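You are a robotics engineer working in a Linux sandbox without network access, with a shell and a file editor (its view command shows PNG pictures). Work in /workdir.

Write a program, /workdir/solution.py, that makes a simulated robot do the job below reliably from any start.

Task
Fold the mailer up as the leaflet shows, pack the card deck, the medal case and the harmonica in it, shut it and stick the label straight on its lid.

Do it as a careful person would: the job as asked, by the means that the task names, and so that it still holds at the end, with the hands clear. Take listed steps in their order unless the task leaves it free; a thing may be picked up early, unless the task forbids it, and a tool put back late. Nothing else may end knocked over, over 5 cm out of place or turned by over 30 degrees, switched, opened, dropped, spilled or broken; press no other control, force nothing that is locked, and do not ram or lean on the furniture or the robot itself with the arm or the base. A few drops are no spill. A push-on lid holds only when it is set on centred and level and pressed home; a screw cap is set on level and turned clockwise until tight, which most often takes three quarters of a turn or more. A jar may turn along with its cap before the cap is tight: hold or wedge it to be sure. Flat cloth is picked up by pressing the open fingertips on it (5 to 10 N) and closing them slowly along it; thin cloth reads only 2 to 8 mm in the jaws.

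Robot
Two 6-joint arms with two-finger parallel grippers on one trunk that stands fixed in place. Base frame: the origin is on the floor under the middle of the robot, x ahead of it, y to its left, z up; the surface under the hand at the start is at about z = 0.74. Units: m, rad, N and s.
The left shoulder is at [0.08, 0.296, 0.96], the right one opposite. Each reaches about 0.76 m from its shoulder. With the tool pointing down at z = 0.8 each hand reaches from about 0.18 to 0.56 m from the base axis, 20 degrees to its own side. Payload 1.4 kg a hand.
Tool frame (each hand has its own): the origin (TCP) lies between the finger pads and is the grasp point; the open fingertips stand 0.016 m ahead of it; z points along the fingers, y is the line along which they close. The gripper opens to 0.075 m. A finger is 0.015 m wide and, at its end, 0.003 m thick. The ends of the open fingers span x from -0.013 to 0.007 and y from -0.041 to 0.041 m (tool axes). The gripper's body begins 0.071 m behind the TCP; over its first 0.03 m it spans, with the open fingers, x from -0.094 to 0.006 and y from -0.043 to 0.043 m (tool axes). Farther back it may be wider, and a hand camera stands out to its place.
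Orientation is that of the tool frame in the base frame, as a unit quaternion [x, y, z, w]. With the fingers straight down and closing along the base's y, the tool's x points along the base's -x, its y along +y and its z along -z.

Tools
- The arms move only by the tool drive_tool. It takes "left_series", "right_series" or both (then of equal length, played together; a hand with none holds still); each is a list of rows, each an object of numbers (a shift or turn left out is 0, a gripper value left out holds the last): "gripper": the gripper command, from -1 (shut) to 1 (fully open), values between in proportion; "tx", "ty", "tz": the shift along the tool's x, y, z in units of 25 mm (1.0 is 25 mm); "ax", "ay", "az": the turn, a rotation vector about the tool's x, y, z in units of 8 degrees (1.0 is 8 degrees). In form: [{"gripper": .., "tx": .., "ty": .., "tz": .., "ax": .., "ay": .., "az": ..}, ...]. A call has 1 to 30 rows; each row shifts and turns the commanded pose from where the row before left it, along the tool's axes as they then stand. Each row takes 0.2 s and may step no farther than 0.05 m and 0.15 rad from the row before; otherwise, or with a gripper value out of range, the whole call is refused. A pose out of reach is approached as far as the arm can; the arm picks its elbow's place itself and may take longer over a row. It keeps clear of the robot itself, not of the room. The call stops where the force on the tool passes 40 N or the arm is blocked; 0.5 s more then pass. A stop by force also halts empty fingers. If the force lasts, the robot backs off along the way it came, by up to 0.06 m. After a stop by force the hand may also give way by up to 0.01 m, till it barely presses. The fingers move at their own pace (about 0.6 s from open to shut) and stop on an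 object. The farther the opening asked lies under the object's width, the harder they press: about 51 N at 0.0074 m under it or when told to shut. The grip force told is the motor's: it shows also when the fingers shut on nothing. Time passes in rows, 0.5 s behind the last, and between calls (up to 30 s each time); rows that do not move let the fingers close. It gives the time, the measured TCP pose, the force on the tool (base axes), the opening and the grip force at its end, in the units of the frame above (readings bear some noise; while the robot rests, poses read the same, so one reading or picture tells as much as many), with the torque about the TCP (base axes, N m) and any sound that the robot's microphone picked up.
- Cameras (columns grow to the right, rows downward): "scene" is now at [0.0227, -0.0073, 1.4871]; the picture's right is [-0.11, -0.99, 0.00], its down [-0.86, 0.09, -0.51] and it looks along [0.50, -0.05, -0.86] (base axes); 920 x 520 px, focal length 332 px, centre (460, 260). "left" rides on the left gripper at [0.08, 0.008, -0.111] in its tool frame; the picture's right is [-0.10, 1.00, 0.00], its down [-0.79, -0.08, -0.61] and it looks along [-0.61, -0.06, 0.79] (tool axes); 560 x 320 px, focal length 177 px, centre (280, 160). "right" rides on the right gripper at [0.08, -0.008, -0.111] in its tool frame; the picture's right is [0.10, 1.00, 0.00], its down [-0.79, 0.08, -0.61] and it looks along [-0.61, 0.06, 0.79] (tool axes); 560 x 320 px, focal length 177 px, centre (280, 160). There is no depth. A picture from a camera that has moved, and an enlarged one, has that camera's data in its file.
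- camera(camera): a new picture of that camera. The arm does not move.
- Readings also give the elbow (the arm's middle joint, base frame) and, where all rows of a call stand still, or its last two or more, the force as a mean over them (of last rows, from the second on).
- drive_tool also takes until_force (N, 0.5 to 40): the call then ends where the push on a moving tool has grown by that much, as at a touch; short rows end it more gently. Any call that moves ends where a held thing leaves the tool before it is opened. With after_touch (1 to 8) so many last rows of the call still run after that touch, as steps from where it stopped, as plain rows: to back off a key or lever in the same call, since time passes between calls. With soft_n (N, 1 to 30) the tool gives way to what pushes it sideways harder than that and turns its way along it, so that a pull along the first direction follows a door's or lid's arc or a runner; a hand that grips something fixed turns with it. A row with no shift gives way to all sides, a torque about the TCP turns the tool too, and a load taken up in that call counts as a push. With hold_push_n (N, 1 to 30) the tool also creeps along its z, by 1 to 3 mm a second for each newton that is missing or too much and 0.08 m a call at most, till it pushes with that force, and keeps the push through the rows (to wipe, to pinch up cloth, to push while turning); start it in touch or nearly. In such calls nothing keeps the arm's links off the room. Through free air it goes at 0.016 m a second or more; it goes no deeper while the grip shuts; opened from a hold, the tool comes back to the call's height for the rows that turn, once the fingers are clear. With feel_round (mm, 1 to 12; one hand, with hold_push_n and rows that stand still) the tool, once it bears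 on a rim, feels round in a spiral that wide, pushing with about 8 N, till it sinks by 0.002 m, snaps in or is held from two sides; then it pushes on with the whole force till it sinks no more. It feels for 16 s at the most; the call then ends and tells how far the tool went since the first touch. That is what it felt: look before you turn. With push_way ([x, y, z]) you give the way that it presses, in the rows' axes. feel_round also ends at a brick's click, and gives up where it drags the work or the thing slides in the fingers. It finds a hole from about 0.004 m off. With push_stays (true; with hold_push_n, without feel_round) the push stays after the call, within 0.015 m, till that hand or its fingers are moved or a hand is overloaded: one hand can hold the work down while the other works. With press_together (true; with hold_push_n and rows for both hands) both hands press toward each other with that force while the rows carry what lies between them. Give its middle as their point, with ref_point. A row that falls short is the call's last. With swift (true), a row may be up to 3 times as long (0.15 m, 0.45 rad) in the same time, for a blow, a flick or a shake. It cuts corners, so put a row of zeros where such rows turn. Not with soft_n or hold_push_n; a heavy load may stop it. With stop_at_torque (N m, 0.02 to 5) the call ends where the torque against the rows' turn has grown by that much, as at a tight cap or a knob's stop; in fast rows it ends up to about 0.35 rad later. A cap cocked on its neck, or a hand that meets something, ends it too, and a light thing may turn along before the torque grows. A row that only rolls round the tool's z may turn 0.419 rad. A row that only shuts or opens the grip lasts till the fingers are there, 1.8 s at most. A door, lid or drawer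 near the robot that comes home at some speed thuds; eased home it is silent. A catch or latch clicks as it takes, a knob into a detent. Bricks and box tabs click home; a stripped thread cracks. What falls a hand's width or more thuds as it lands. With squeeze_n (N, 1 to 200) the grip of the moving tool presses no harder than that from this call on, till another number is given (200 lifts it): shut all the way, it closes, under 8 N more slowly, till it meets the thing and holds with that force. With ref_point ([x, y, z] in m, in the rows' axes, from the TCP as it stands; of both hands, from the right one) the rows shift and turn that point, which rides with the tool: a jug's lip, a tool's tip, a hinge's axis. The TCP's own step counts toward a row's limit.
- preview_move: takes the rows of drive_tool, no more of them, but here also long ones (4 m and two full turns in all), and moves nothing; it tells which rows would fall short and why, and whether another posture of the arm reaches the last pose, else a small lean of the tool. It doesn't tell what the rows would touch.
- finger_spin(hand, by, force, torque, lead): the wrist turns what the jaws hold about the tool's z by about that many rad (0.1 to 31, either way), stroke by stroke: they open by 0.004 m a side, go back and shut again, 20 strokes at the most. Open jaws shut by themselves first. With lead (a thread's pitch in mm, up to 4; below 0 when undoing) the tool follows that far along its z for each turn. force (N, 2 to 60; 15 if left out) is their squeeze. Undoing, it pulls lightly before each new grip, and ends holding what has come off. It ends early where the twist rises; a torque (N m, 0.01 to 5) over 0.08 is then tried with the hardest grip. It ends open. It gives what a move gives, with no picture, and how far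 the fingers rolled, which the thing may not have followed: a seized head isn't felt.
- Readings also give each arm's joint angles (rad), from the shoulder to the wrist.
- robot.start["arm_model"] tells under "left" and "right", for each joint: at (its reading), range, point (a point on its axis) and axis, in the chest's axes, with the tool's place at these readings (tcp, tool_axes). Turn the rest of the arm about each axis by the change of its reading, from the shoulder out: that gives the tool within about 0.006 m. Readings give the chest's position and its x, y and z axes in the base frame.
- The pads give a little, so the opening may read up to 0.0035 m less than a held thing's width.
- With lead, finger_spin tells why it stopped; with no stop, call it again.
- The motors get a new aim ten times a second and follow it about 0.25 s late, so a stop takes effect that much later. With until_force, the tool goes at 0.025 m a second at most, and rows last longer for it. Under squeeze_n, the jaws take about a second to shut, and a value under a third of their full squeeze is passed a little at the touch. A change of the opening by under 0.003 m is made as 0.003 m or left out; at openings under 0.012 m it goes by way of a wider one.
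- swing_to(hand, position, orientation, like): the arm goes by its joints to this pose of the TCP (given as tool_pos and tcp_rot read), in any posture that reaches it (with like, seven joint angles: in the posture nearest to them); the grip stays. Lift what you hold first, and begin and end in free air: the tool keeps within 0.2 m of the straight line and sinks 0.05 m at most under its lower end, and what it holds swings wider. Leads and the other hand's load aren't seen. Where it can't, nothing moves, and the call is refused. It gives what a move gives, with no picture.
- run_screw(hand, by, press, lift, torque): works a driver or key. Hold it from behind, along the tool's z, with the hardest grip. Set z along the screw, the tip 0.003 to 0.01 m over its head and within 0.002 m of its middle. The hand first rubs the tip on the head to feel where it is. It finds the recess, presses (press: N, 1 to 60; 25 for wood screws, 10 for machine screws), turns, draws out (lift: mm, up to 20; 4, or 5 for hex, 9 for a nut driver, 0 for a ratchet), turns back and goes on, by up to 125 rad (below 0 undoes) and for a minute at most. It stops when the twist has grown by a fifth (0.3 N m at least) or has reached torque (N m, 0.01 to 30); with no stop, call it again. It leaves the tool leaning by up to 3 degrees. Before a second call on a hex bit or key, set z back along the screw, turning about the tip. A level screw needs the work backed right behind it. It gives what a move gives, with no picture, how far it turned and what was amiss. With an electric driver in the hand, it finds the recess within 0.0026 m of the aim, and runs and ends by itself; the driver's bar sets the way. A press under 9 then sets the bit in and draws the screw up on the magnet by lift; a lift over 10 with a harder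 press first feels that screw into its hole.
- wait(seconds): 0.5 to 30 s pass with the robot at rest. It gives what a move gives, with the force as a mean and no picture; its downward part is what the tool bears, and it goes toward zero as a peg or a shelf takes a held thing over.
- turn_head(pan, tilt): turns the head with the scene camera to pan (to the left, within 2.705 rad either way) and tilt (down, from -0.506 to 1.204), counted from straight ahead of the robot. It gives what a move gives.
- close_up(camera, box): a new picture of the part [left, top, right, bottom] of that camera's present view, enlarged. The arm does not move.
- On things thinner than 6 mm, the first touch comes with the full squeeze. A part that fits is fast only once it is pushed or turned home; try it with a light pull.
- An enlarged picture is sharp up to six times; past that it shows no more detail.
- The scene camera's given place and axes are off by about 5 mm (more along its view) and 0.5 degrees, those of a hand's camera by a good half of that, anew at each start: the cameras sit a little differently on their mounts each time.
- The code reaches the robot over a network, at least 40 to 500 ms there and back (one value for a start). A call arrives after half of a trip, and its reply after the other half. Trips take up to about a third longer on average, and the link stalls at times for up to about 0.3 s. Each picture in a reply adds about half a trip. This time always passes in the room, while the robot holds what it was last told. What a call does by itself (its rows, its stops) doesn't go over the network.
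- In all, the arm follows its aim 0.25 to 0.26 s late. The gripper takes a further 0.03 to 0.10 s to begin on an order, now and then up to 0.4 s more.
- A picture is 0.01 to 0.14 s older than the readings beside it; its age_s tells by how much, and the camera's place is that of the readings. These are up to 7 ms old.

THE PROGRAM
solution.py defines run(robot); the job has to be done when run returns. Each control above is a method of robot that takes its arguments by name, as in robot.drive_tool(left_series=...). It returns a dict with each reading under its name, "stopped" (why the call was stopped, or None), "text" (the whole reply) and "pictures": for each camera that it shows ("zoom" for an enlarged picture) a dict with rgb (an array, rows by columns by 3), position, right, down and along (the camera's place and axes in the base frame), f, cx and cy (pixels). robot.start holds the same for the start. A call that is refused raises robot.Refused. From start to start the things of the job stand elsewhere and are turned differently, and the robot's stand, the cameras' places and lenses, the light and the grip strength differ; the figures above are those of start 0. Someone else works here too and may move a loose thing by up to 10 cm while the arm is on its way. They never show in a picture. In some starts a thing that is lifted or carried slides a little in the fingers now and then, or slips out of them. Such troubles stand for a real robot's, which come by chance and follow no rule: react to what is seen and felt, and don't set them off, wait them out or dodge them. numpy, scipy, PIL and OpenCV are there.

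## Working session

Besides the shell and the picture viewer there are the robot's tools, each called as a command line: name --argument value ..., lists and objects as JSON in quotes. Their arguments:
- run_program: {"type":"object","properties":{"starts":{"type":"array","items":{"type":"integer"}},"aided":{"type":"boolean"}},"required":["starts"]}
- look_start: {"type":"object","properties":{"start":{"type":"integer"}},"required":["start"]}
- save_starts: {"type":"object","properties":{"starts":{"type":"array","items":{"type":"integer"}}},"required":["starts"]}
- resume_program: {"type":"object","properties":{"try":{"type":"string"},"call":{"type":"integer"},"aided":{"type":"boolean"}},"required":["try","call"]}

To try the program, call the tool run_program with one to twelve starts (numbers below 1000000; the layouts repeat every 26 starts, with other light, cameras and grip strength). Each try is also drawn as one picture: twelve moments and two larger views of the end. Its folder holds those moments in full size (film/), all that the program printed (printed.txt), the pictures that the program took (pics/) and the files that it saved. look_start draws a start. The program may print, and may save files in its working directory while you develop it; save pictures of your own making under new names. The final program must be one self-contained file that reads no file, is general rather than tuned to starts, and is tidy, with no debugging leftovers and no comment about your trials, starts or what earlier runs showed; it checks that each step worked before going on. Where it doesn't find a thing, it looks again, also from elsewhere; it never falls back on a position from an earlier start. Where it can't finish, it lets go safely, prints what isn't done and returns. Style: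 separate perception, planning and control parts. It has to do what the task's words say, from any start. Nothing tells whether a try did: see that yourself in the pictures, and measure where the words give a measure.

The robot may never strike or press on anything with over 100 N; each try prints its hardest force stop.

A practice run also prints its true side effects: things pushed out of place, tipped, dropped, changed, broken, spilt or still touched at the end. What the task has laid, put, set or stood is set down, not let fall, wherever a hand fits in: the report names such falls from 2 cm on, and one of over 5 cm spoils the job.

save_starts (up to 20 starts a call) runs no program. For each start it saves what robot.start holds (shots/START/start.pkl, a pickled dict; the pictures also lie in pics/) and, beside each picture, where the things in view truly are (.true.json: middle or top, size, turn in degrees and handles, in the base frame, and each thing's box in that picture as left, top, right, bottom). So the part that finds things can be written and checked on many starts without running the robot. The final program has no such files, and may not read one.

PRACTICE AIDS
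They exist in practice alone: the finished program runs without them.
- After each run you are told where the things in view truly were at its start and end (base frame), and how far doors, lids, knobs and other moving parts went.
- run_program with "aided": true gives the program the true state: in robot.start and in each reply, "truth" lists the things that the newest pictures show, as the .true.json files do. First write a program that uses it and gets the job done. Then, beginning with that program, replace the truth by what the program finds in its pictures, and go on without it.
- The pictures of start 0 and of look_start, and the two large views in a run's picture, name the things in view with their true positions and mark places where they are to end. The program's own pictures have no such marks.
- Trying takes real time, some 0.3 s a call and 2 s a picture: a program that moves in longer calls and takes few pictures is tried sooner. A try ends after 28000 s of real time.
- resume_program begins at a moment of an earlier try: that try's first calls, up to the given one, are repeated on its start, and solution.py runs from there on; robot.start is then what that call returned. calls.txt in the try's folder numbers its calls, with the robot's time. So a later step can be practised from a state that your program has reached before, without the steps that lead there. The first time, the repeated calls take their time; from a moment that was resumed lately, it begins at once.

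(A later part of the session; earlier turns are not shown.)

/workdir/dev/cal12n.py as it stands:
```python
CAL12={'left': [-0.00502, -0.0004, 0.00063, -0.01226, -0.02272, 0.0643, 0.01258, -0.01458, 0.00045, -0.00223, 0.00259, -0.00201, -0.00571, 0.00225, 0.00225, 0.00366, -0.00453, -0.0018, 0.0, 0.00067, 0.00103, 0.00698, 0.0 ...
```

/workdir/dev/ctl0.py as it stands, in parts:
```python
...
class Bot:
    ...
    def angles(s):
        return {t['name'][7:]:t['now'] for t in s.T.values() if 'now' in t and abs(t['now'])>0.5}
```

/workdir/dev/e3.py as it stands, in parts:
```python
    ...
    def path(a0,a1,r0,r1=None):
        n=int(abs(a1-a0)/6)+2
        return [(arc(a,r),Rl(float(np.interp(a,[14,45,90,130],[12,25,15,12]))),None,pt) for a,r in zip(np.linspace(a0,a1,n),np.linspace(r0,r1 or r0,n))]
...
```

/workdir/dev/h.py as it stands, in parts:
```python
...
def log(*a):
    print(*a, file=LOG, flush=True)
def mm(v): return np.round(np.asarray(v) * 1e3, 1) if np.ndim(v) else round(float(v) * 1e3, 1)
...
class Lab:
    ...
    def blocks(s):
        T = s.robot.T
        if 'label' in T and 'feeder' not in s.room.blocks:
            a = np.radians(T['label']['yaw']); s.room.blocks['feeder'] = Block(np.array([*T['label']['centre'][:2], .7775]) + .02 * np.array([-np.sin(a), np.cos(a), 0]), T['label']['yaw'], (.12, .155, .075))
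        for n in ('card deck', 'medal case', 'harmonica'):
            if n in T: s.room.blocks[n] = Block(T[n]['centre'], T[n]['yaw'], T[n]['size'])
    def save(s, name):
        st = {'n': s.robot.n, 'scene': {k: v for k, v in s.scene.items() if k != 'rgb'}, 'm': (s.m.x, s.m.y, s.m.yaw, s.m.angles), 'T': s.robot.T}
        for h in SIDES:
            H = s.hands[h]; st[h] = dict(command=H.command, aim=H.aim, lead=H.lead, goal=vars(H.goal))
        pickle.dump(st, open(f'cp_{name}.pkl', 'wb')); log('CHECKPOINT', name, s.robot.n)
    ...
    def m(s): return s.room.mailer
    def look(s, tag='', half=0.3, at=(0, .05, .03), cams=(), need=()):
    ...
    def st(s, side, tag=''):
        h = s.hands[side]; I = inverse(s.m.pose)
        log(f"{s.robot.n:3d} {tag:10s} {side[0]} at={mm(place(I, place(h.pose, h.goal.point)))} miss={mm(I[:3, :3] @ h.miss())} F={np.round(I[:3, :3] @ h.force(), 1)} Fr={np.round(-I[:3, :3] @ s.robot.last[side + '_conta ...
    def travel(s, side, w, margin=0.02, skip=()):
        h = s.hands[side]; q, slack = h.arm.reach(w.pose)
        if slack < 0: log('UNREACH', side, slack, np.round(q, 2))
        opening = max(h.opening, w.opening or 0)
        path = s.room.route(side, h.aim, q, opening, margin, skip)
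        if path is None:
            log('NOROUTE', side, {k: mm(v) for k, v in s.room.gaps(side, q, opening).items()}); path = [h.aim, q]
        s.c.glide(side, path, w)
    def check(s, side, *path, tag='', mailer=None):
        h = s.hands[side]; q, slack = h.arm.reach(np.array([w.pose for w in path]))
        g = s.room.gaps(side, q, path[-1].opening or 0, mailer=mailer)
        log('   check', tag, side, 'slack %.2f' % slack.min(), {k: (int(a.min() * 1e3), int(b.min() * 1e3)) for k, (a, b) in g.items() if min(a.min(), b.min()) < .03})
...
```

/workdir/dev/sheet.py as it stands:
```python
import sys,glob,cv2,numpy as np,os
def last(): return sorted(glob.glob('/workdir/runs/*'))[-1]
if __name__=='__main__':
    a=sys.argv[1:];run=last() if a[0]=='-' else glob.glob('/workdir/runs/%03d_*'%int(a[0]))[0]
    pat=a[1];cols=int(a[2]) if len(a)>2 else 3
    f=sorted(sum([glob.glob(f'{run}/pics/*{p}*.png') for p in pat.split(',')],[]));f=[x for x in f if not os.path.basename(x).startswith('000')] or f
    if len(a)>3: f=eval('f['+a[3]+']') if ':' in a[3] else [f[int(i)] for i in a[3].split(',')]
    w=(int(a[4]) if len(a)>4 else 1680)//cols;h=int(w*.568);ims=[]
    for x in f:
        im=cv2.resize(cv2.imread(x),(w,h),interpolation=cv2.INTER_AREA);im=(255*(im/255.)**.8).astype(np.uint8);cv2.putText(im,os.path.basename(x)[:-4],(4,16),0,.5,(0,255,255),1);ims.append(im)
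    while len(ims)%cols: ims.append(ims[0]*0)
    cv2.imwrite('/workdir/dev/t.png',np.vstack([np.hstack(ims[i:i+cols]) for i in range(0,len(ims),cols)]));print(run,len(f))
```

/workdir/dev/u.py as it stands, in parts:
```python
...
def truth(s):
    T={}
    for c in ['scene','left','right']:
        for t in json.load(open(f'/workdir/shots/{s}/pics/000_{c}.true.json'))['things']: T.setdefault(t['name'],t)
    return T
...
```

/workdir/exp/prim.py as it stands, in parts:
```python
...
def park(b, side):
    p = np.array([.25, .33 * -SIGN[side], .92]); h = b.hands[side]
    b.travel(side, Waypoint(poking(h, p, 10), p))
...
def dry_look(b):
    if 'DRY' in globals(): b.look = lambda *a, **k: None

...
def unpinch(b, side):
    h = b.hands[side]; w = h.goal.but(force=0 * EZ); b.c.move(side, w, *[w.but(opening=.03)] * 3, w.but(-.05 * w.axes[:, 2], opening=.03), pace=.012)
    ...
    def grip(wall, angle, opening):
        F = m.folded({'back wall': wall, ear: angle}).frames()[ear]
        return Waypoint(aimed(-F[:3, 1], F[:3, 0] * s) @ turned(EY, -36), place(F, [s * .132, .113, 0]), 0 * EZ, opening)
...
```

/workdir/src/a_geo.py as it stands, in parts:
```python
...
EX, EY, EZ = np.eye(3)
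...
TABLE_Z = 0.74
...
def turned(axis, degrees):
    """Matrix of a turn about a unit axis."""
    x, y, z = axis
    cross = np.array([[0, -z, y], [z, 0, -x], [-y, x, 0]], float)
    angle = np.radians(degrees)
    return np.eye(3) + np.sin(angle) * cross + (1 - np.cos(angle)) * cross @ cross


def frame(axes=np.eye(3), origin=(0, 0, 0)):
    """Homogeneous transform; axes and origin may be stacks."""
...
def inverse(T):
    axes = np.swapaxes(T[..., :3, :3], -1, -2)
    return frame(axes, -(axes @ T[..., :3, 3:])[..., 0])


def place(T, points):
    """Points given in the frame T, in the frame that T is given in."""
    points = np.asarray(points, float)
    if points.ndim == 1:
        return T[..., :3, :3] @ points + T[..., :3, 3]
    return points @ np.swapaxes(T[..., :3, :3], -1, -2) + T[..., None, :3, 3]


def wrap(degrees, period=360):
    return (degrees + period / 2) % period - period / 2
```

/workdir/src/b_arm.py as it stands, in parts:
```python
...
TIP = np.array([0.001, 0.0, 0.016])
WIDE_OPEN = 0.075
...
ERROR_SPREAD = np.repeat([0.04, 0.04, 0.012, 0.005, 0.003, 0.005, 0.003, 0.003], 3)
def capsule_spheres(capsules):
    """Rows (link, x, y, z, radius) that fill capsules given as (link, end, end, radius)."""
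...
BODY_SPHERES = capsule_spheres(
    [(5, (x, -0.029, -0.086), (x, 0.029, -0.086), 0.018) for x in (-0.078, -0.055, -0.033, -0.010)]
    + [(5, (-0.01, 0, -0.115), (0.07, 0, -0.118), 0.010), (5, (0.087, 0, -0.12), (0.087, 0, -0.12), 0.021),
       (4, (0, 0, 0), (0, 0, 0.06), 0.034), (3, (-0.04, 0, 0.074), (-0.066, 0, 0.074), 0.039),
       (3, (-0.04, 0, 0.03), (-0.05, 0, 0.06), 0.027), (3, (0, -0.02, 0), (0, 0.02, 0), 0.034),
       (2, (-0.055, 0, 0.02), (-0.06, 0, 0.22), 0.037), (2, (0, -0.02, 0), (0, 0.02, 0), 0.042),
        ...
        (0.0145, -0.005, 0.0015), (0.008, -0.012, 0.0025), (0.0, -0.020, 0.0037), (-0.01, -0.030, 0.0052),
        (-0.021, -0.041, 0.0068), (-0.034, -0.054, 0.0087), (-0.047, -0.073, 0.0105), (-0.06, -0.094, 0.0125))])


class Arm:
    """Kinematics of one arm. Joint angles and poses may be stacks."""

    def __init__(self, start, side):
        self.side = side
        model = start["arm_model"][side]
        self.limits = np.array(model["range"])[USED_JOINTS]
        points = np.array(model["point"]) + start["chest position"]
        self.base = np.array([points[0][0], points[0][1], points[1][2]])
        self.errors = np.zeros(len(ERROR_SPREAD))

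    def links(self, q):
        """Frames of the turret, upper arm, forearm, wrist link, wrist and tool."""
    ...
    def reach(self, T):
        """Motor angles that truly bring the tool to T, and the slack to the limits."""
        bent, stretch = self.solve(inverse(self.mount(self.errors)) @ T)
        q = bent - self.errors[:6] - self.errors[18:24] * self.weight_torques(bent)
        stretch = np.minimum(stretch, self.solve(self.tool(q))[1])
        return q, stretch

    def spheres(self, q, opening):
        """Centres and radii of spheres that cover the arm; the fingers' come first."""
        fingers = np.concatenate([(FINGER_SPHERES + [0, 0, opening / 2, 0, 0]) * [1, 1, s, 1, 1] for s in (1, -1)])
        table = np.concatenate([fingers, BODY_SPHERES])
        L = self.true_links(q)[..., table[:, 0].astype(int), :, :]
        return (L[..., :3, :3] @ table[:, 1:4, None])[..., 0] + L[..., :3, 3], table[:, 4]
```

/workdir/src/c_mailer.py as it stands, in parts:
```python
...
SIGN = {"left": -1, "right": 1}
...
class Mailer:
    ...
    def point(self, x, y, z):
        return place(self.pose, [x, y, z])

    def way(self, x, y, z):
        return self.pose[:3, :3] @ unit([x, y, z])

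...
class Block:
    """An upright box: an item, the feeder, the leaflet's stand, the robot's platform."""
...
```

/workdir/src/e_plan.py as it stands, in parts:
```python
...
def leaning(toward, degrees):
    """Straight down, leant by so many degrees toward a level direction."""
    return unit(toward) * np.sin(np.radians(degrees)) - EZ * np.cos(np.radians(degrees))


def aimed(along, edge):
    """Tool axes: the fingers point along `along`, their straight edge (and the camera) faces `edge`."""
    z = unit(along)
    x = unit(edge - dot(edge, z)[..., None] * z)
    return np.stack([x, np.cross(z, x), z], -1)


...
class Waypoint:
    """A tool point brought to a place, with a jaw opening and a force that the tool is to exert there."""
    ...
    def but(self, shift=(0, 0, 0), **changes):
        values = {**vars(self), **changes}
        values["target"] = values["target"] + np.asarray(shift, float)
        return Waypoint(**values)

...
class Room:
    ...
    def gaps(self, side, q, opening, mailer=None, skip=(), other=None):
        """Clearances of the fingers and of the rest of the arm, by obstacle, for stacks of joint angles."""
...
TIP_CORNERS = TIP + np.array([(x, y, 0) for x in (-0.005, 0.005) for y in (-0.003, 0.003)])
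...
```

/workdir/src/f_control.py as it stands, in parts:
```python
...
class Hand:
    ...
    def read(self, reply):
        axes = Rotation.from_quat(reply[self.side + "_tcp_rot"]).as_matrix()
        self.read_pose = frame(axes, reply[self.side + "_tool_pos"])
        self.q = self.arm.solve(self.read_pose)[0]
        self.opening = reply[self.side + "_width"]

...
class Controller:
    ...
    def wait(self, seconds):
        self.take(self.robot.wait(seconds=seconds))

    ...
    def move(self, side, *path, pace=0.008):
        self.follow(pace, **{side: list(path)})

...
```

resume_program --try "048_start12" --call 247 --aided true

```text
start 12: the program ran to its end; ended at 709 s after 30 calls; force stops 0; side effects: none; picture: runs/049_start12/film.png
truly, at the start (base frame, m): mailer middle [0.41, 0.033, 0.741], turned -87.0 degrees; card deck middle [0.47, 0.441, 0.748], turned -139.0 degrees; mailer inside top [0.414, 0.033, 0.743], turned -87.0 degrees; medal case middle [0.597, 0.334, 0.748], turned -174.0 degrees; harmonica middle [0.296, -0.266, 0.748], turned -151.0 degrees; label middle [0.524, -0.319, 0.815], turned -88.0 degrees; mailer left front ear middle [0.31, 0.15, 0.741], turned to -0.0 degrees (shut 90.0, open 0.0); mailer left wall top middle [0.402, 0.208, 0.741], turned to 0.0 degrees (shut 90.0, open 0.0); mailer left inner wall middle [0.4, 0.247, 0.741], turned to 0.0 degrees (shut 90.0, open 0.0); mailer left outer wall middle [0.403, 0.168, 0.741], turned to -0.0 degrees (shut 90.0, open 0.0); mailer right front ear middle [0.321, -0.093, 0.741], turned to -0.0 degrees (shut 90.0, open 0.0); mailer front wall middle [0.315, 0.029, 0.741], turned to -0.0 degrees (shut 90.0, open 0.0); mailer left back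 ear middle [0.498, 0.159, 0.741], turned to 0.0 degrees (shut 90.0, open 0.0); mailer right outer wall middle [0.416, -0.102, 0.741], turned to -0.0 degrees (shut 90.0, open 0.0); mailer right wall top middle [0.418, -0.142, 0.741], turned to 0.0 degrees (shut 90.0, open 0.0); mailer back wall middle [0.505, 0.037, 0.741], turned to -0.0 degrees (shut 90.0, open 0.0)
truly, at the end (base frame, m): mailer middle [0.386, 0.001, 0.741], turned -90.0 degrees; card deck middle [0.47, 0.441, 0.748], turned -139.0 degrees; mailer inside top [0.39, 0.001, 0.743], turned -90.0 degrees; medal case middle [0.597, 0.334, 0.748], turned -174.0 degrees; harmonica middle [0.296, -0.279, 0.748], turned -154.0 degrees; label middle [0.524, -0.319, 0.815], turned -88.0 degrees; mailer right wall top middle [0.386, -0.094, 0.816], turned to 69.5 degrees (shut 90.0, open 0.0); mailer left wall top middle [0.386, 0.096, 0.814], turned to 90.7 degrees (shut 90.0, open 0.0); mailer right lid wing middle [0.449, -0.113, 0.872], turned to -0.0 degrees (shut 90.0, open 0.0); mailer right front ear middle [0.353, -0.094, 0.777], turned to 89.6 degrees (shut 90.0, open 0.0); mailer left lid wing middle [0.448, 0.115, 0.872], turned to 0.1 degrees (shut 90.0, open 0.0); mailer left front ear middle [0.352, 0.096, 0.777], turned to 89.5 degrees (shut 90.0, open 0.0); mailer right outer wall middle [0.386, -0.097, 0.778], turned to 89.9 degrees (shut 90.0, open 0.0); mailer left outer wall middle [0.386, 0.099, 0.778], turned to 89.6 degrees (shut 90.0, open 0.0); mailer right inner wall middle [0.386, -0.09, 0.781], turned to 108.9 degrees (shut 90.0, open 0.0); mailer left inner wall middle [0.386, 0.092, 0.778], turned to 88.7 degrees (shut 90.0, open 0.0)
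truly, parts that move: mailer left front ear turns from 90 (shut) to 0 (open) degrees: -0 at the start, -0 to 89.6 on the way, 89.5 at the end; mailer left wall top turns from 90 (shut) to 0 (open) degrees: 0 at the start, 0 to 90.8 on the way, 90.7 at the end; mailer left inner wall turns from 90 (shut) to 0 (open) degrees: 0 at the start, 0 to 88.7 on the way, 88.7 at the end; mailer left outer wall turns from 90 (shut) to 0 (open) degrees: -0 at the start, -0 to 89.6 on the way, 89.6 at the end; mailer right front ear turns from 90 (shut) to 0 (open) degrees: -0 at the start, -0.8 to 150 on the way, 89.6 at the end; mailer front wall turns from 90 (shut) to 0 (open) degrees: -0 at the start, -0 to 88.8 on the way, 88.7 at the end; mailer left back ear turns from 90 (shut) to 0 (open) degrees: 0 at the start, 0 to 89.5 on the way, 89.5 at the end; mailer right outer wall turns from 90 (shut) to 0 (open) degrees: -0 at the start, -0 to 90.3 on the way, 89.9 at the end
```

```bash
cd /workdir; dev/lg 49 | sed -e "s/'LFE[?]*': [0-9.]*, //; s/'LBE[?]*': [0-9.]*, //; s/'LOW[?]*': [0-9.]*, //; s/'LWT[?]*': [0-9.]*, //; s/'LIW[?]*': [0-9.]*, //" | cut -c1-200; python3 dev/sheet.py 49 zoom 3 "0:15" 1380
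```

```text
/workdir/runs/049_start12
  LOOK 249 rest 0.386 0.001 -90.0 tilt 0 {'FW': 88.6, 'BW': 88.6, 'RFE?': 89.3, 'RBE?': 89.2, 'ROW': 48.5, 'RWT': 50.5, 'RIW': 10.4}
251 nom 140    r at=[ 81.7   8.  100.9] miss=[ 0.6  0.  -0.9] F=[-0.1  0.1  0.4] Fr=[-1.6  2.2 -2.1] w=60.5
  LOOK 252  0.386 0.001 -90.0 tilt 0 {'FW': 88.6, 'BW': 88.7, 'LID': -1.9, 'RFE': 89.3, 'RBE': 88.2, 'ROW': 75.6, 'RWT': 57.8, 'RIW': 10.5}
253 nom 179    r at=[58.8  8.5 83.7] miss=[-0.8 -0.5 -3.3] F=[-1.   0.3 -0.7] Fr=[-2.2 -2.9  2.1] w=50.6
  LOOK 254  0.386 0.001 -90.0 tilt 0 {'FW': 88.6, 'BW': 88.8, 'LID?': -1.9, 'RFE': 90.0, 'RBE': 90.0, 'ROW': 90.3, 'RWT': 68.7, 'RIW': 12.3}
255 nom 220    r at=[97.8 10.8 52.8] miss=[ 0.2 -2.8 -6.8] F=[-0.4  0.8 -3.5] Fr=[-2.9  1.4 -2.9] w=43.9
  LOOK 256  0.386 0.001 -90.0 tilt 0 {'FW': 88.5, 'BW': 88.8, 'LID?': -1.9, 'RFE': 90.0, 'RBE': 90.0, 'ROW': 90.3, 'RWT': 99.5, 'RIW': 22.0}
257 nom 255    r at=[98.2 16.1 36.4] miss=[ -0.2  -8.1 -15.4] F=[-1.4  4.9 -9.5] Fr=[-0.9  1.6 -7.2] w=22.8
  LOOK 258  0.386 0.001 -90.0 tilt 0 {'FW': 88.5, 'BW': 88.8, 'LID?': -1.9, 'RFE': 89.8, 'RBE': 89.8, 'ROW': 90.2, 'RWT': 99.1, 'RIW': 61.6}
260            r at=[89.  17.5 36.4] miss=[  6.   -9.5 -15.4] F=[-0.9  3.2 -7.6] Fr=[-0.6  1.3 -5. ] w=21.1
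  LOOK 261 15N 0.386 0.001 -90.0 tilt 0 {'FW': 88.5, 'BW': 88.8, 'LID?': -1.9, 'RFE': 89.5, 'RBE': 89.5, 'ROW': 89.3, 'RWT': 97.5, 'RIW': 65.0}
CHECKPOINT sq 261
263            r at=[89.8 16.8 23.4] miss=[  5.2  -8.8 -10.4] F=[ -0.5   1.8 -16.7] Fr=[ -0.3  -0.1 -11.5] w=24.5
  LOOK 264 down 0.386 0.001 -90.0 tilt 0 {'FW': 88.5, 'BW': 88.8, 'LID?': -1.9, 'RFE': 89.5, 'RBE': 89.5, 'ROW': 89.3, 'RWT': 96.4, 'RIW': 66.4}
265            r at=[91.1 12.6 16.3] miss=[ 3.9 -4.6 -3.3] F=[  0.    0.2 -21.1] Fr=[ -0.   -1.7 -19.2] w=25.9
  LOOK 266 down 0.386 0.001 -90.0 tilt 0 {'FW': 88.5, 'BW': 88.8, 'LID?': -1.9, 'RFE': 89.5, 'RBE': 89.5, 'ROW': 89.3, 'RWT': 96.2, 'RIW': 66.7}
  LOOK 268 open 0.386 0.001 -90.0 tilt 0 {'FW': 88.8, 'BW': 88.7, 'LID': -1.1, 'RFE?': 89.5, 'RBE': 89.6, 'ROW': 89.9, 'RWT': 69.4, 'RIW': 109.4}
CHECKPOINT cracked 268
270            r at=[95.9 -5.7 73.2] miss=[-2.4  5.7  3.8] F=[ -0.1   0.3 -22.9] Fr=[ -0.4   0.8 -19.5] w=0.0
  LOOK 273 seated 0.386 0.001 -90.0 tilt 0 {'FW': 88.7, 'BW': 89.6, 'LID': -3.2, 'RFE?': 89.5, 'RBE?': 89.6, 'ROW': 89.9, 'RWT': 69.5, 'RIW': 108.9}
  LOOK 277 box 0.386 0.001 -90.0 tilt 0 {'FW': 89.3, 'BW': 88.5, 'RFE': 89.6, 'RBE?': 89.6, 'ROW': 89.9, 'RWT': 69.5, 'RIW': 108.9}
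CHECKPOINT box 277
/workdir/runs/049_start12 12
```

View /workdir/dev/t.png

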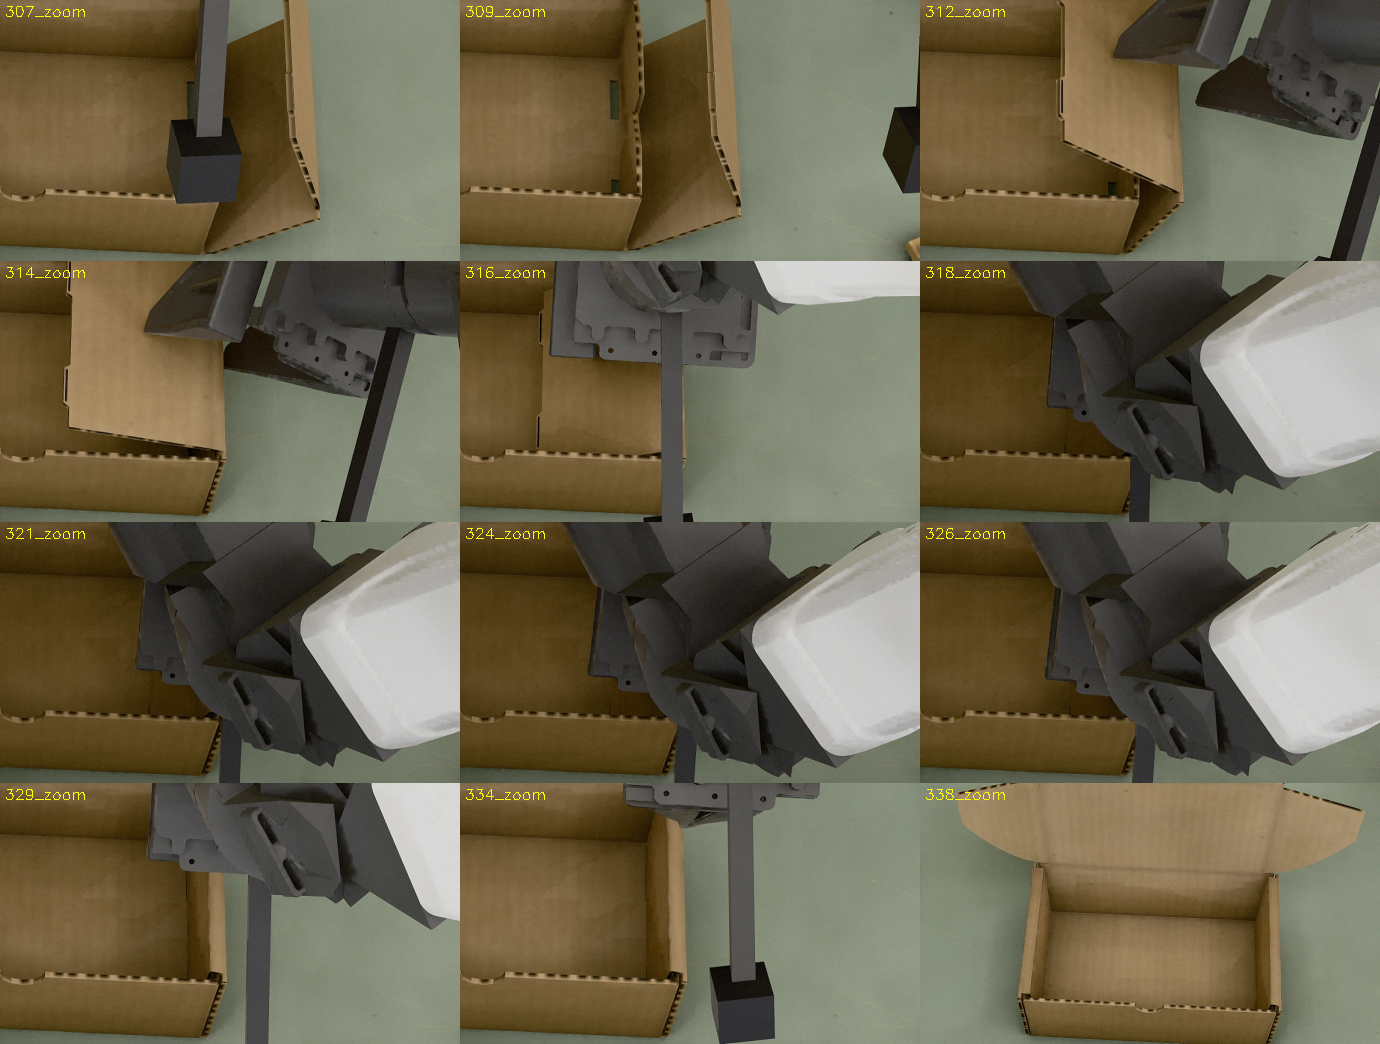

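```bash
cd /workdir && cat >> exp/p2.py <<'EOF'
PALM = np.array([.006, 0, -.071])
def edge_press(b, P, forces=(15, 24)):
    s = SIGN[P]; m = b.m; c = b.c; see = dict(half=.13, at=(s * .11, 0, .04)); inward = m.way(-s, 0, 0)
    A = aimed(leaning(inward, 38), inward); w = Waypoint(A, m.point(s * .091, 0, .078), (-.016, 0, .004), 0); b.check(P, w)
    b.travel(P, w.but(.02 * EZ)); c.move(P, w)
    for f in forces: c.move(P, w.but(force=-f * EZ)); b.st(P); b.look('edge', **see)
    c.wait(5); c.move(P, w, w.but(.04 * EZ)); b.look('seated', **see)
EOF
cat > exp/right3.py <<'EOF'
def run(robot):
    b = Lab(robot, CAL12); c = b.c; dry_look(b); P = 'right'; s = 1; m = b.m; see = dict(half=.13, at=(s * .11, 0, .04))
    A = aimed(-EZ, m.way(0, -1, 0)) @ turned(EY, -45)
    w = Waypoint(A, m.point(s * .095, -.032, .09), PALM, 0); b.check(P, w, w.but(-.012 * EZ)); log('   check', mm(place(inverse(m.pose), place(w.pose, TIP))))
    c.settings = {'squeeze_n': 3}; c.move(P, w.but(opening=.03)); b.st(P); b.look('placed', **see)
    for f in (25, 40): c.move(P, w); c.grip(P, f); b.st(P); b.look('%dN' % f, **see)
    c.grip(P, 4); b.look('4N', **see)
    w = w.but(-.013 * EZ)
    for f in (8, 16, 24):
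        c.move(P, w.but(force=-f * EZ)); b.st(P); b.look('down', **see)
    c.settings = {'squeeze_n': 200}; c.move(P, *[w.but(force=-24 * EZ, opening=.024)] * 3); b.st(P); b.look('opened', **see)
    w = w.but(opening=.024); c.move(P, w, w.but(.01 * EZ), w.but(.09 * EZ), pace=.012); b.look('off', **see); b.save('cracked')
    if b.m.angles['right outer wall'] < 85 and 'DRY' not in globals(): return
    edge_press(b, 'right'); unpinch(b, 'left'); park(b, 'left'); park(b, 'right'); b.look('box', half=.2); b.save('box')
EOF
dev/mk prim+p2+right3 12 49:sq
cat > dev/lg <<'EOF'
#!/usr/bin/env python3
import sys,glob,re
d=sorted(glob.glob('/workdir/runs/%s*'%('%03d_'%int(sys.argv[1]) if len(sys.argv)>1 else '')))[-1];print(d);old={}
for l in open(d+'/log.txt'):
    if l.startswith('   check'): continue
    if 'LOOK' in l and '{' in l:
        a=eval(l[l.index('{'):]);b={k:v for k,v in a.items() if '?' not in k and abs(old.get(k,0)-v)>.7};old.update(b)
        l=l[:l.index('{')].replace(' tilt 0','')+' '.join('%s=%g'%x for x in b.items())+'\n'
    print(re.sub(r' +',' ',l)[:220].rstrip())
EOF
```

```text
   check  right slack 0.80 {'table': (18, 35), 'mailer': (-8, 7)}
   check [95.  33.1 32. ]
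   check  right slack 0.18 {'mailer': (3, 16)}
 rows 176
resume runs/049_start12 call 261
```

resume_program --try "049_start12" --call 261 --aided true

```text
start 12: the program crashed; ended at 690 s after 19 calls; force stops 0; side effects: keepsake box front is still touched; keepsake box right side is still touched; keepsake box right inner is still touched; picture: runs/050_start12/film.png
truly, at the start (base frame, m): mailer middle [0.41, 0.033, 0.741], turned -87.0 degrees; card deck middle [0.47, 0.441, 0.748], turned -139.0 degrees; mailer inside top [0.414, 0.033, 0.743], turned -87.0 degrees; medal case middle [0.597, 0.334, 0.748], turned -174.0 degrees; harmonica middle [0.296, -0.266, 0.748], turned -151.0 degrees; label middle [0.524, -0.319, 0.815], turned -88.0 degrees; mailer left front ear middle [0.31, 0.15, 0.741], turned to -0.0 degrees (shut 90.0, open 0.0); mailer left wall top middle [0.402, 0.208, 0.741], turned to 0.0 degrees (shut 90.0, open 0.0); mailer left inner wall middle [0.4, 0.247, 0.741], turned to 0.0 degrees (shut 90.0, open 0.0); mailer left outer wall middle [0.403, 0.168, 0.741], turned to -0.0 degrees (shut 90.0, open 0.0); mailer right front ear middle [0.321, -0.093, 0.741], turned to -0.0 degrees (shut 90.0, open 0.0); mailer front wall middle [0.315, 0.029, 0.741], turned to -0.0 degrees (shut 90.0, open 0.0); mailer left back ear middle [0.498, 0.159, 0.741], turned to 0.0 degrees (shut 90.0, open 0.0); mailer right outer wall middle [0.416, -0.102, 0.741], turned to -0.0 degrees (shut 90.0, open 0.0); mailer right wall top middle [0.418, -0.142, 0.741], turned to 0.0 degrees (shut 90.0, open 0.0); mailer back wall middle [0.505, 0.037, 0.741], turned to -0.0 degrees (shut 90.0, open 0.0)
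truly, at the end (base frame, m): mailer middle [0.384, -0.001, 0.743], turned -90.0 degrees; mailer inside top [0.388, -0.001, 0.745], turned -90.0 degrees; medal case middle [0.597, 0.334, 0.748], turned -174.0 degrees; harmonica middle [0.296, -0.279, 0.748], turned -154.0 degrees; label middle [0.524, -0.319, 0.815], turned -88.0 degrees; mailer right wall top middle [0.382, -0.096, 0.817], turned to 86.5 degrees (shut 90.0, open 0.0); mailer right back ear middle [0.416, -0.096, 0.78], turned to 89.5 degrees (shut 90.0, open 0.0); mailer right inner wall middle [0.383, -0.076, 0.786], turned to 65.5 degrees (shut 90.0, open 0.0); mailer right outer wall middle [0.383, -0.1, 0.781], turned to 89.4 degrees (shut 90.0, open 0.0); mailer right front ear middle [0.35, -0.096, 0.779], turned to 89.5 degrees (shut 90.0, open 0.0); mailer front wall middle [0.324, -0.001, 0.779], turned to 89.6 degrees (shut 90.0, open 0.0); mailer left wall top middle [0.384, 0.094, 0.816], turned to 90.7 degrees (shut 90.0, open 0.0); mailer left inner wall middle [0.384, 0.09, 0.78], turned to 88.8 degrees (shut 90.0, open 0.0); mailer left outer wall middle [0.384, 0.098, 0.779], turned to 89.6 degrees (shut 90.0, open 0.0); mailer right lid wing middle [0.444, -0.115, 0.875], turned to -0.0 degrees (shut 90.0, open 0.0); mailer back wall middle [0.444, -0.001, 0.781], turned to 88.7 degrees (shut 90.0, open 0.0)
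truly, parts that move: mailer left front ear turns from 90 (shut) to 0 (open) degrees: -0 at the start, -0 to -0 on the way, -0 at the end; mailer left wall top turns from 90 (shut) to 0 (open) degrees: 0 at the start, 0 to 90.8 on the way, 90.7 at the end; mailer left inner wall turns from 90 (shut) to 0 (open) degrees: 0 at the start, 0 to 88.8 on the way, 88.8 at the end; mailer left outer wall turns from 90 (shut) to 0 (open) degrees: -0 at the start, -0 to 89.6 on the way, 89.6 at the end; mailer right front ear turns from 90 (shut) to 0 (open) degrees: -0 at the start, -0 to 90 on the way, 89.5 at the end; mailer front wall turns from 90 (shut) to 0 (open) degrees: -0 at the start, -0 to 89.6 on the way, 89.6 at the end; mailer left back ear turns from 90 (shut) to 0 (open) degrees: 0 at the start, 0 to 0 on the way, 0 at the end; mailer right outer wall turns from 90 (shut) to 0 (open) degrees: -0 at the start, -0 to 90.3 on the way, 89.4 at the end
Traceback (most recent call last):
  File "solution.py", line 1270, in run
    w = w.but(opening=.024); c.move(P, w, w.but(.01 * EZ), w.but(.09 * EZ), pace=.012); b.look('off', **see); b.save('cracked')
                             ~~~~~~^^^^^^^^^^^^^^^^^^^^^^^^^^^^^^^^^^^^^^^^^^^^^^^^^^^
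  File "solution.py", line 693, in move
    self.follow(pace, **{side: list(path)})
    ~~~~~~~~~~~^^^^^^^^^^^^^^^^^^^^^^^^^^^^
  File "solution.py", line 640, in follow
    self.play({side: (*self.hands[side].motor_aims(path), path) for side, path in fine.items()})
    ~~~~~~~~~^^^^^^^^^^^^^^^^^^^^^^^^^^^^^^^^^^^^^^^^^^^^^^^^^^^^^^^^^^^^^^^^^^^^^^^^^^^^^^^^^^^
  File "solution.py", line 678, in play
    raise Setback("a move was stopped: " + reply["stopped"])
<run_path>.Setback: a move was stopped: stopped in row 13 (right hand): the held thing left the tool; the commanded pose is now the measured one
```

```bash
cd /workdir && dev/lg
```

```text
/workdir/runs/050_start12
262 r at=[ 89.3 -34.5 92.8] miss=[ 5.7 2.5 -2.8] F=[ 1.1 3.4 -3.8] Fr=[-0.1 1.3 -2.6] w=30.0
 LOOK 263 placed 0.386 0.001 -90.0 FW=88.5 BW=88.7 LID=-2 LOW=89.6 LWT=90.7 LIW=88.7 RFE=89.5 RBE=89.5 ROW=89.1 RWT=97.4 RIW=59
265 r at=[ 90. -32.5 93.5] miss=[ 5. 0.5 -3.5] F=[ 0.5 3.8 -4.5] Fr=[ 0.2 1.5 -2.2] w=20.9
 LOOK 266 25N 0.386 0.001 -89.0 ROW=89.9 RWT=92.4 RIW=71
268 r at=[ 89.3 -34. 93.6] miss=[ 5.1 0.4 -3.6] F=[ 0.5 4. -4.7] Fr=[-1.1 2.3 -2.5] w=19.9
 LOOK 269 40N 0.387 0.001 -89.0 RWT=89.6 RIW=74.5
 LOOK 271 4N 0.387 0.001 -89.0 RWT=90.5
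272 r at=[ 90. -34.4 85.2] miss=[ 4.5 -0.2 -8.2] F=[ -0.3 3.5 -15.5] Fr=[ 1.5 2.5 -9.6] w=22.3
 LOOK 273 down 0.387 0.001 -89.0 ROW=89.2 RIW=73.7
274 r at=[ 90.6 -34.2 78.1] miss=[ 3.9 -0.5 -1.1] F=[ 1.1 -0.6 -16.6] Fr=[ 0. 0.7 -13.1] w=23.8
 LOOK 275 down 0.387 0.001 -89.0
276 r at=[ 91.2 -34.9 77.6] miss=[ 3.2 0.3 -0.6] F=[ 0.7 0.3 -25.2] Fr=[ -1.7 2.1 -23. ] w=23.8
 LOOK 277 down 0.387 0.001 -89.0
278 r at=[ 90.9 -35.8 76.3] miss=[3.5 1.1 0.7] F=[ 0.7 0.6 -25.4] Fr=[ 0.8 2.1 -23.3] w=25.4
 LOOK 279 opened 0.387 0.001 -89.0 RWT=94.5 RIW=68.3
 TEXT 280 stopped in row 13 (right hand): the held thing left the tool; the commanded pose is now the measured one
 STOP 280 stopped in row 13 (right hand): the held thing left the tool; the commanded pose is now the measured one
```

```bash
cd /workdir && cat > exp/right3.py <<'EOF'
def run(robot):
    b = Lab(robot, CAL12); c = b.c; dry_look(b); P = 'right'; s = 1; m = b.m; see = dict(half=.13, at=(s * .11, 0, .04)); inward = m.way(-s, 0, 0)
    def axes(lean, tilt): return aimed(leaning(inward, lean), m.way(0, -1, 0)) @ turned(EY, -tilt)
    w0 = Waypoint(axes(0, 38), m.point(s * .084, .024, .016), TIP, .036); w1 = Waypoint(axes(0, 38), m.point(s * .095, .024, .016), TIP, 0); b.check(P, w0, w1)
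    c.settings = {'squeeze_n': 200}; c.move(P, w0); b.st(P); b.look('placed', **see)
    c.move(P, w1, pace=.004); c.move(P, *[w1] * 4); b.st(P); b.look('squeezed', **see); b.save('sq')
    c.grip(P, 4); b.look('4N', **see)
    w = Waypoint(axes(0, 40), m.point(s * .095, -.034, .076), PALM, 0); log('   check', mm(place(inverse(m.pose), place(w.pose, TIP)))); b.check(P, w)
    for f in (8, 16, 24):
        c.move(P, w.but(force=-f * EZ)); b.st(P); b.look('down', **see)
    c.settings = {'squeeze_n': 200}; c.move(P, *[w.but(force=-24 * EZ, opening=.036)] * 3); b.st(P); b.look('opened', **see)
    w = w.but(opening=.036); c.move(P, w, w.but(.01 * EZ), w.but(.09 * EZ), pace=.012); b.look('off', **see); b.save('cracked')
    if b.m.angles['right outer wall'] < 85 and 'DRY' not in globals(): return
    edge_press(b, 'right'); unpinch(b, 'left'); park(b, 'left'); park(b, 'right'); b.look('box', half=.2); b.save('box')
EOF
dev/mk prim+p2+right3 12 49:sq
```

```text
   check  right slack 0.88 {'table': (15, 50), 'mailer': (-9, 10)}
   check [95.  25.8 12.6]
   check  right slack 0.85 {'table': (11, 41), 'mailer': (-10, 5)}
   check  right slack 0.18 {'mailer': (3, 16)}
 rows 173
resume runs/049_start12 call 261
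```

resume_program --try "049_start12" --call 261 --aided true

```text
start 12: the program ran to its end; ended at 724 s after 31 calls; force stops 0; side effects: none; picture: runs/051_start12/film.png
truly, at the start (base frame, m): mailer middle [0.41, 0.033, 0.741], turned -87.0 degrees; card deck middle [0.47, 0.441, 0.748], turned -139.0 degrees; mailer inside top [0.414, 0.033, 0.743], turned -87.0 degrees; medal case middle [0.597, 0.334, 0.748], turned -174.0 degrees; harmonica middle [0.296, -0.266, 0.748], turned -151.0 degrees; label middle [0.524, -0.319, 0.815], turned -88.0 degrees; mailer left front ear middle [0.31, 0.15, 0.741], turned to -0.0 degrees (shut 90.0, open 0.0); mailer left wall top middle [0.402, 0.208, 0.741], turned to 0.0 degrees (shut 90.0, open 0.0); mailer left inner wall middle [0.4, 0.247, 0.741], turned to 0.0 degrees (shut 90.0, open 0.0); mailer left outer wall middle [0.403, 0.168, 0.741], turned to -0.0 degrees (shut 90.0, open 0.0); mailer right front ear middle [0.321, -0.093, 0.741], turned to -0.0 degrees (shut 90.0, open 0.0); mailer front wall middle [0.315, 0.029, 0.741], turned to -0.0 degrees (shut 90.0, open 0.0); mailer left back ear middle [0.498, 0.159, 0.741], turned to 0.0 degrees (shut 90.0, open 0.0); mailer right outer wall middle [0.416, -0.102, 0.741], turned to -0.0 degrees (shut 90.0, open 0.0); mailer right wall top middle [0.418, -0.142, 0.741], turned to 0.0 degrees (shut 90.0, open 0.0); mailer back wall middle [0.505, 0.037, 0.741], turned to -0.0 degrees (shut 90.0, open 0.0)
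truly, at the end (base frame, m): mailer middle [0.387, 0.001, 0.741], turned -90.0 degrees; card deck middle [0.47, 0.441, 0.748], turned -139.0 degrees; mailer inside top [0.391, 0.001, 0.743], turned -90.0 degrees; medal case middle [0.597, 0.334, 0.748], turned -174.0 degrees; harmonica middle [0.296, -0.279, 0.748], turned -154.0 degrees; label middle [0.524, -0.319, 0.815], turned -88.0 degrees; mailer left wall top middle [0.387, 0.097, 0.814], turned to 90.7 degrees (shut 90.0, open 0.0); mailer left lid wing middle [0.447, 0.116, 0.872], turned to 0.1 degrees (shut 90.0, open 0.0); mailer left front ear middle [0.353, 0.096, 0.777], turned to 89.5 degrees (shut 90.0, open 0.0); mailer right wall top middle [0.388, -0.094, 0.814], turned to 93.2 degrees (shut 90.0, open 0.0); mailer right lid wing middle [0.449, -0.113, 0.872], turned to -0.0 degrees (shut 90.0, open 0.0); mailer right front ear middle [0.355, -0.094, 0.777], turned to 89.5 degrees (shut 90.0, open 0.0); mailer left outer wall middle [0.387, 0.1, 0.778], turned to 89.6 degrees (shut 90.0, open 0.0); mailer left inner wall middle [0.387, 0.093, 0.778], turned to 88.7 degrees (shut 90.0, open 0.0); mailer right outer wall middle [0.388, -0.097, 0.778], turned to 89.6 degrees (shut 90.0, open 0.0); mailer right inner wall middle [0.388, -0.09, 0.778], turned to 86.2 degrees (shut 90.0, open 0.0)
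truly, parts that move: mailer left front ear turns from 90 (shut) to 0 (open) degrees: -0 at the start, -0 to 89.5 on the way, 89.5 at the end; mailer left wall top turns from 90 (shut) to 0 (open) degrees: 0 at the start, 0 to 90.7 on the way, 90.7 at the end; mailer left inner wall turns from 90 (shut) to 0 (open) degrees: 0 at the start, 0 to 88.7 on the way, 88.7 at the end; mailer left outer wall turns from 90 (shut) to 0 (open) degrees: -0 at the start, -0 to 89.6 on the way, 89.6 at the end; mailer right front ear turns from 90 (shut) to 0 (open) degrees: -0 at the start, -0 to 90 on the way, 89.5 at the end; mailer front wall turns from 90 (shut) to 0 (open) degrees: -0 at the start, -0 to 89 on the way, 89 at the end; mailer left back ear turns from 90 (shut) to 0 (open) degrees: 0 at the start, 0 to 0 on the way, 0 at the end; mailer right outer wall turns from 90 (shut) to 0 (open) degrees: -0 at the start, -0 to 90.3 on the way, 89.6 at the end
```

```bash
cd /workdir && dev/lg
```

```text
/workdir/runs/051_start12
262 r at=[82.1 22.6 18.7] miss=[ 1.9 1.4 -2.7] F=[-0.4 2.4 -4.4] Fr=[-3.5 4.3 -4.6] w=36.0
 LOOK 263 placed 0.386 0.001 -90.0 FW=88.5 BW=88.7 LOW=89.6 LWT=90.7 LIW=88.7 RFE=89.5 ROW=89.1 RWT=98 RIW=57.2
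265 r at=[93.8 24.2 19.7] miss=[ 1.2 -0.2 -3.7] F=[-0.4 1.9 -3.3] Fr=[ 1.3 -0.5 0.2] w=8.4
 LOOK 266 squeezed 0.387 0.002 -89.0 ROW=89.8 RWT=74.7 RIW=105.5
CHECKPOINT sq 266
 LOOK 268 4N 0.387 0.002 -89.0
 TEXT 269 heard: click, click
269 r at=[ 94.8 -38.8 80. ] miss=[ 0.6 2.1 -4. ] F=[ -0.7 1.4 -12.3] Fr=[-0.9 2.6 -9.9] w=9.4
 LOOK 270 down 0.387 0.002 -89.0 RWT=80.5 RIW=99.8
271 r at=[ 95.6 -38.7 79.4] miss=[-0.2 2.1 -3.4] F=[ -0.8 1.4 -20.2] Fr=[ -0.5 1. -17.6] w=9.4
 LOOK 272 down 0.387 0.002 -89.0 RWT=81.8 RIW=98.5
273 r at=[ 96.3 -39.7 77.9] miss=[-0.9 3.1 -1.9] F=[ -0.8 1.4 -28. ] Fr=[ 0.8 1.2 -23.8] w=9.4
 LOOK 274 down 0.387 0.002 -89.0 RWT=90.7 RIW=89.7
275 r at=[ 87.3 -41.3 76.6] miss=[ 8. 4.7 -0.6] F=[ 1. 1.9 -27.1] Fr=[ 3.4 1.5 -23.6] w=36.0
 LOOK 276 opened 0.387 0.002 -89.0 RIW=88.3
 LOOK 278 off 0.387 0.002 -89.0
CHECKPOINT cracked 278
282 r at=[93.4 -3.7 71.6] miss=[-2.4 3.7 6.4] F=[ 1. -0.3 -12.1] Fr=[ -1. -1.2 -12.9] w=0.0
 LOOK 283 edge 0.387 0.002 -89.0 RWT=93.7 RIW=86.6
284 r at=[95.9 -5.9 69.1] miss=[-4.9 5.9 8.9] F=[ 0.2 -0.1 -21.7] Fr=[ -0.6 0.7 -23. ] w=0.0
 LOOK 285 edge 0.387 0.002 -89.0
 LOOK 288 seated 0.387 0.002 -89.0
 LOOK 292 box 0.387 0.001 -90.0 FW=89.8 LFE=89.5
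CHECKPOINT box 292
```

```bash
cd /workdir
python3 - <<'EOF'
s=open('/workdir/src/b_arm.py').read()
s=s.replace("""        self.errors = np.zeros(len(ERROR_SPREAD))
""","""        self.errors = np.zeros(len(ERROR_SPREAD))
        self.load = NO_LOAD
""").replace("""        table = np.concatenate([fingers, BODY_SPHERES])
""","""        table = np.concatenate([fingers, BODY_SPHERES, self.load])
""").replace("""

class Arm:""","""NO_LOAD = np.zeros((0, 5))


class Arm:""").replace("0.0125))])\n\nNO_LOAD","0.0125))])\nNO_LOAD")
open('/workdir/src/b_arm.py','w').write(s)
EOF
grep -n -B2 -A3 "^NO_LOAD" src/b_arm.py; python3 - <<'EOF'
import sys;sys.path.insert(0,'/workdir/dev');import u
T=u.truth(12)
for n in ('card deck','medal case','harmonica','label','label feeder'): print(T.get(n))
EOF
cat > exp/p3.py <<'EOF'
PAD = np.array([-.002, 0, .009])
def grasps(item):
    out = []
    for flip in (0, 180):
        for tilt in (-30, -15, 0, 12, 24, 36, 48):
            A = aimed(-EZ, turned(EZ, flip) @ EX) @ turned(EY, -tilt); low = (A @ (TIP_CORNERS - PAD).T)[2].min()
            out.append(frame(A, EZ * (.003 - item.size[2] / 2 - low) - A @ PAD))
    return np.array(out)
def rate_poses(room, side, T, opening, lift, skip):
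    arm = room.hands[side].arm; shape = T.shape[:-2]; T = T.reshape(-1, 4, 4); score = np.full(len(T), .02)
    for up in (0, lift / 2, lift):
        q, slack = arm.reach(frame(T[:, :3, :3], T[:, :3, 3] + up * EZ)); score = np.minimum(score, slack * .08); live = score > 0
        if live.any():
            g = room.gaps(side, q[live], opening, skip=[*skip, 'arm']); g.pop('table')
            score[live] = np.minimum(score[live], np.min([np.minimum(*p) for p in g.values()], 0))
    return score.reshape(shape)
def plan_transfer(room, side, name, places, under=()):
    item = room.blocks[name]; G = grasps(item); skip = [name, 'base', *under]
    pick = rate_poses(room, side, item.pose @ G, WIDE_OPEN, .03, skip)
    put = rate_poses(room, side, places[:, None] @ G, item.size[1] + .012, .09, skip)
    score = np.minimum(pick, put) + .1 * (pick + put); k, g = np.unravel_index(score.argmax(), score.shape)
    log('   check transfer', name, side, k, g, mm(pick[g]), mm(put[k, g]), mm(pick))
    return G[g], places[k]
def held(T, **k): return Waypoint(T[:3, :3], place(T, PAD), PAD, **k)
def transfer(b, side, name, G, to):
    c = b.c; item = b.room.blocks[name]; h = b.hands[side]; w = held(item.pose @ G, opening=WIDE_OPEN)
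    b.travel(side, w.but(.035 * EZ)); c.move(side, w); b.st(side, 'at item'); c.grip(side, 12); b.st(side, 'gripped'); w = w.but(opening=0)
    b.room.blocks.pop(name); a, d = item.size[0] / 2 - .01, item.size[1] / 2 - .01; I = inverse(G)
    h.arm.load = capsule_spheres([(5, place(I, [-a, y, 0]), place(I, [a, y, 0]), .012) for y in (-d, d)])
    c.move(side, w.but(.03 * EZ)); b.st(side, 'lifted'); w = held(to @ G, opening=0)
    b.travel(side, w.but(EZ * (TABLE_Z + .11 - to[2, 3]))); c.move(side, w.but(.01 * EZ), pace=.012); c.move(side, w, w.but(force=-2 * EZ), pace=.005); b.st(side, 'set')
    h.arm.load = NO_LOAD; w = w.but(opening=item.size[1] + .012); c.settings = {'squeeze_n': 200}
    c.move(side, *[w.but(force=-1 * EZ)] * 3, w.but(EZ * (TABLE_Z + .11 - to[2, 3])), pace=.012)
    b.room.blocks[name] = Block(to[:3, 3], np.degrees(np.arctan2(to[1, 0], to[0, 0])), item.size)
def pack(b):
    under = []
    for k, (name, side) in enumerate((('card deck', 'left'), ('medal case', 'left'), ('harmonica', 'right'))):
        m = b.m; yaws = [a for a in range(0, 360, 15) if name != 'harmonica' or abs(wrap(a, 180)) < 40]
        places = np.array([m.pose @ frame(turned(EZ, a), (0, .002, .0015 + .0085 + .017 * k)) for a in yaws])
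        if k == 2: park(b, 'left')
        transfer(b, side, name, *plan_transfer(b.room, side, name, places, under)); under.append(name)
    park(b, 'right'); b.look('packed', half=.15); log([(n, b.robot.T[n]['centre'], b.robot.T[n]['yaw']) for n in under]); b.save('packed')
EOF
cat > exp/pack1.py <<'EOF'
def run(robot):
    b = Lab(robot, CAL12); dry_look(b); b.room.blocks['harmonica'] = Block((.296, -.279, .748), -154, (.102, .027, .017)); pack(b)
EOF
dev/mk prim+p3+pack1 12 51:box
```

```text
41-        (0.0145, -0.005, 0.0015), (0.008, -0.012, 0.0025), (0.0, -0.020, 0.0037), (-0.01, -0.030, 0.0052),
42-        (-0.021, -0.041, 0.0068), (-0.034, -0.054, 0.0087), (-0.047, -0.073, 0.0105), (-0.06, -0.094, 0.0125))])
43:NO_LOAD = np.zeros((0, 5))
44-
45-
46-class Arm:
{'name': 'card deck', 'centre': [0.47, 0.441, 0.748], 'size': [0.088, 0.056, 0.017], 'yaw': -139.0, 'tilt': 0, 'foot_top_z': [0.74, 0.757], 'box': [242, 204, 282, 250]}
{'name': 'medal case', 'centre': [0.597, 0.334, 0.748], 'size': [0.08, 0.05, 0.017], 'yaw': -174.0, 'tilt': 0, 'foot_top_z': [0.74, 0.757]}
{'name': 'harmonica', 'centre': [0.296, -0.266, 0.748], 'size': [0.102, 0.027, 0.017], 'yaw': -151.0, 'tilt': 0, 'foot_top_z': [0.74, 0.757], 'box': [592, 297, 637, 351]}
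{'name': 'label', 'centre': [0.524, -0.319, 0.815], 'size': [0.07, 0.09, 0.0], 'yaw': -88.0, 'tilt': 0, 'foot_top_z': [0.814, 0.816], 'box': [620, 202, 654, 222]}
None
   check transfer card deck left 18 5 20.0 8.1 [-69.3 -12.2  20.   20.   20.   20.   20.  -53.  -53.9 -57.1 -60.8 -65.1 -69.8 -74.7]
   check transfer medal case left 18 5 20.0 16.5 [-240.  -155.1  -67.9   -1.    20.    20.    20.   -86.2  -86.   -85.5  -84.9  -96.6 -166.4 -234.1]
   check transfer harmonica right 2 1 20.0 0.9 [ 19.6  20.   20.   -2.1  -5.5 -12.2  -0.3 -37.1 -44.2 -51.6 -57.3 -62.6 -67.6 -72.1]
 rows 363
resume runs/051_start12 call 292
```

```bash
cd /workdir && python3 - <<'EOF'
s=open('exp/p3.py').read()
s=s.replace("mm(put[k, g]), mm(pick))","mm(put[k, g]), mm(pick), mm(put.max(0)), put.argmax(0))").replace("< 40]","< 50]")
open('exp/p3.py','w').write(s)
EOF
dev/mk prim+p3+pack1 12 51:box
```

```text
   check transfer card deck left 18 5 20.0 8.1 [-69.3 -12.2  20.   20.   20.   20.   20.  -53.  -53.9 -57.1 -60.8 -65.1 -69.8 -74.7] [ -6.   -8.7  -5.3 -12.2   0.2   8.1  -5.6  -6.   -8.7  -5.3 -12.2   0.2   8.1  -5.6] [ 0  0  7  7 18 18 18 12 12 19 19  6  6  6]
   check transfer medal case left 18 5 20.0 16.5 [-240.  -155.1  -67.9   -1.    20.    20.    20.   -86.2  -86.   -85.5  -84.9  -96.6 -166.4 -234.1] [ -5.9  -8.7  -5.3 -12.3   0.4  16.5   2.2  -5.9  -8.7  -5.3 -12.3   0.4  16.5   2.2] [ 0  0  7  7 18 18 18 12 12 19 19  6  6  6]
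   check transfer harmonica right 2 1 20.0 0.9 [ 19.6  20.   20.   -2.1  -5.5 -12.2  -0.3 -37.1 -44.2 -51.6 -57.3 -62.6 -67.6 -72.1] [ -4.5   0.9  -7.3 -18.9  -8.5   5.9  10.6  -4.5   0.9  -7.3 -18.9  -8.5   5.9  10.6] [ 7  2  2  7 12 11 12  0  9  9  0  5  4  5]
 rows 363
resume runs/051_start12 call 292
```

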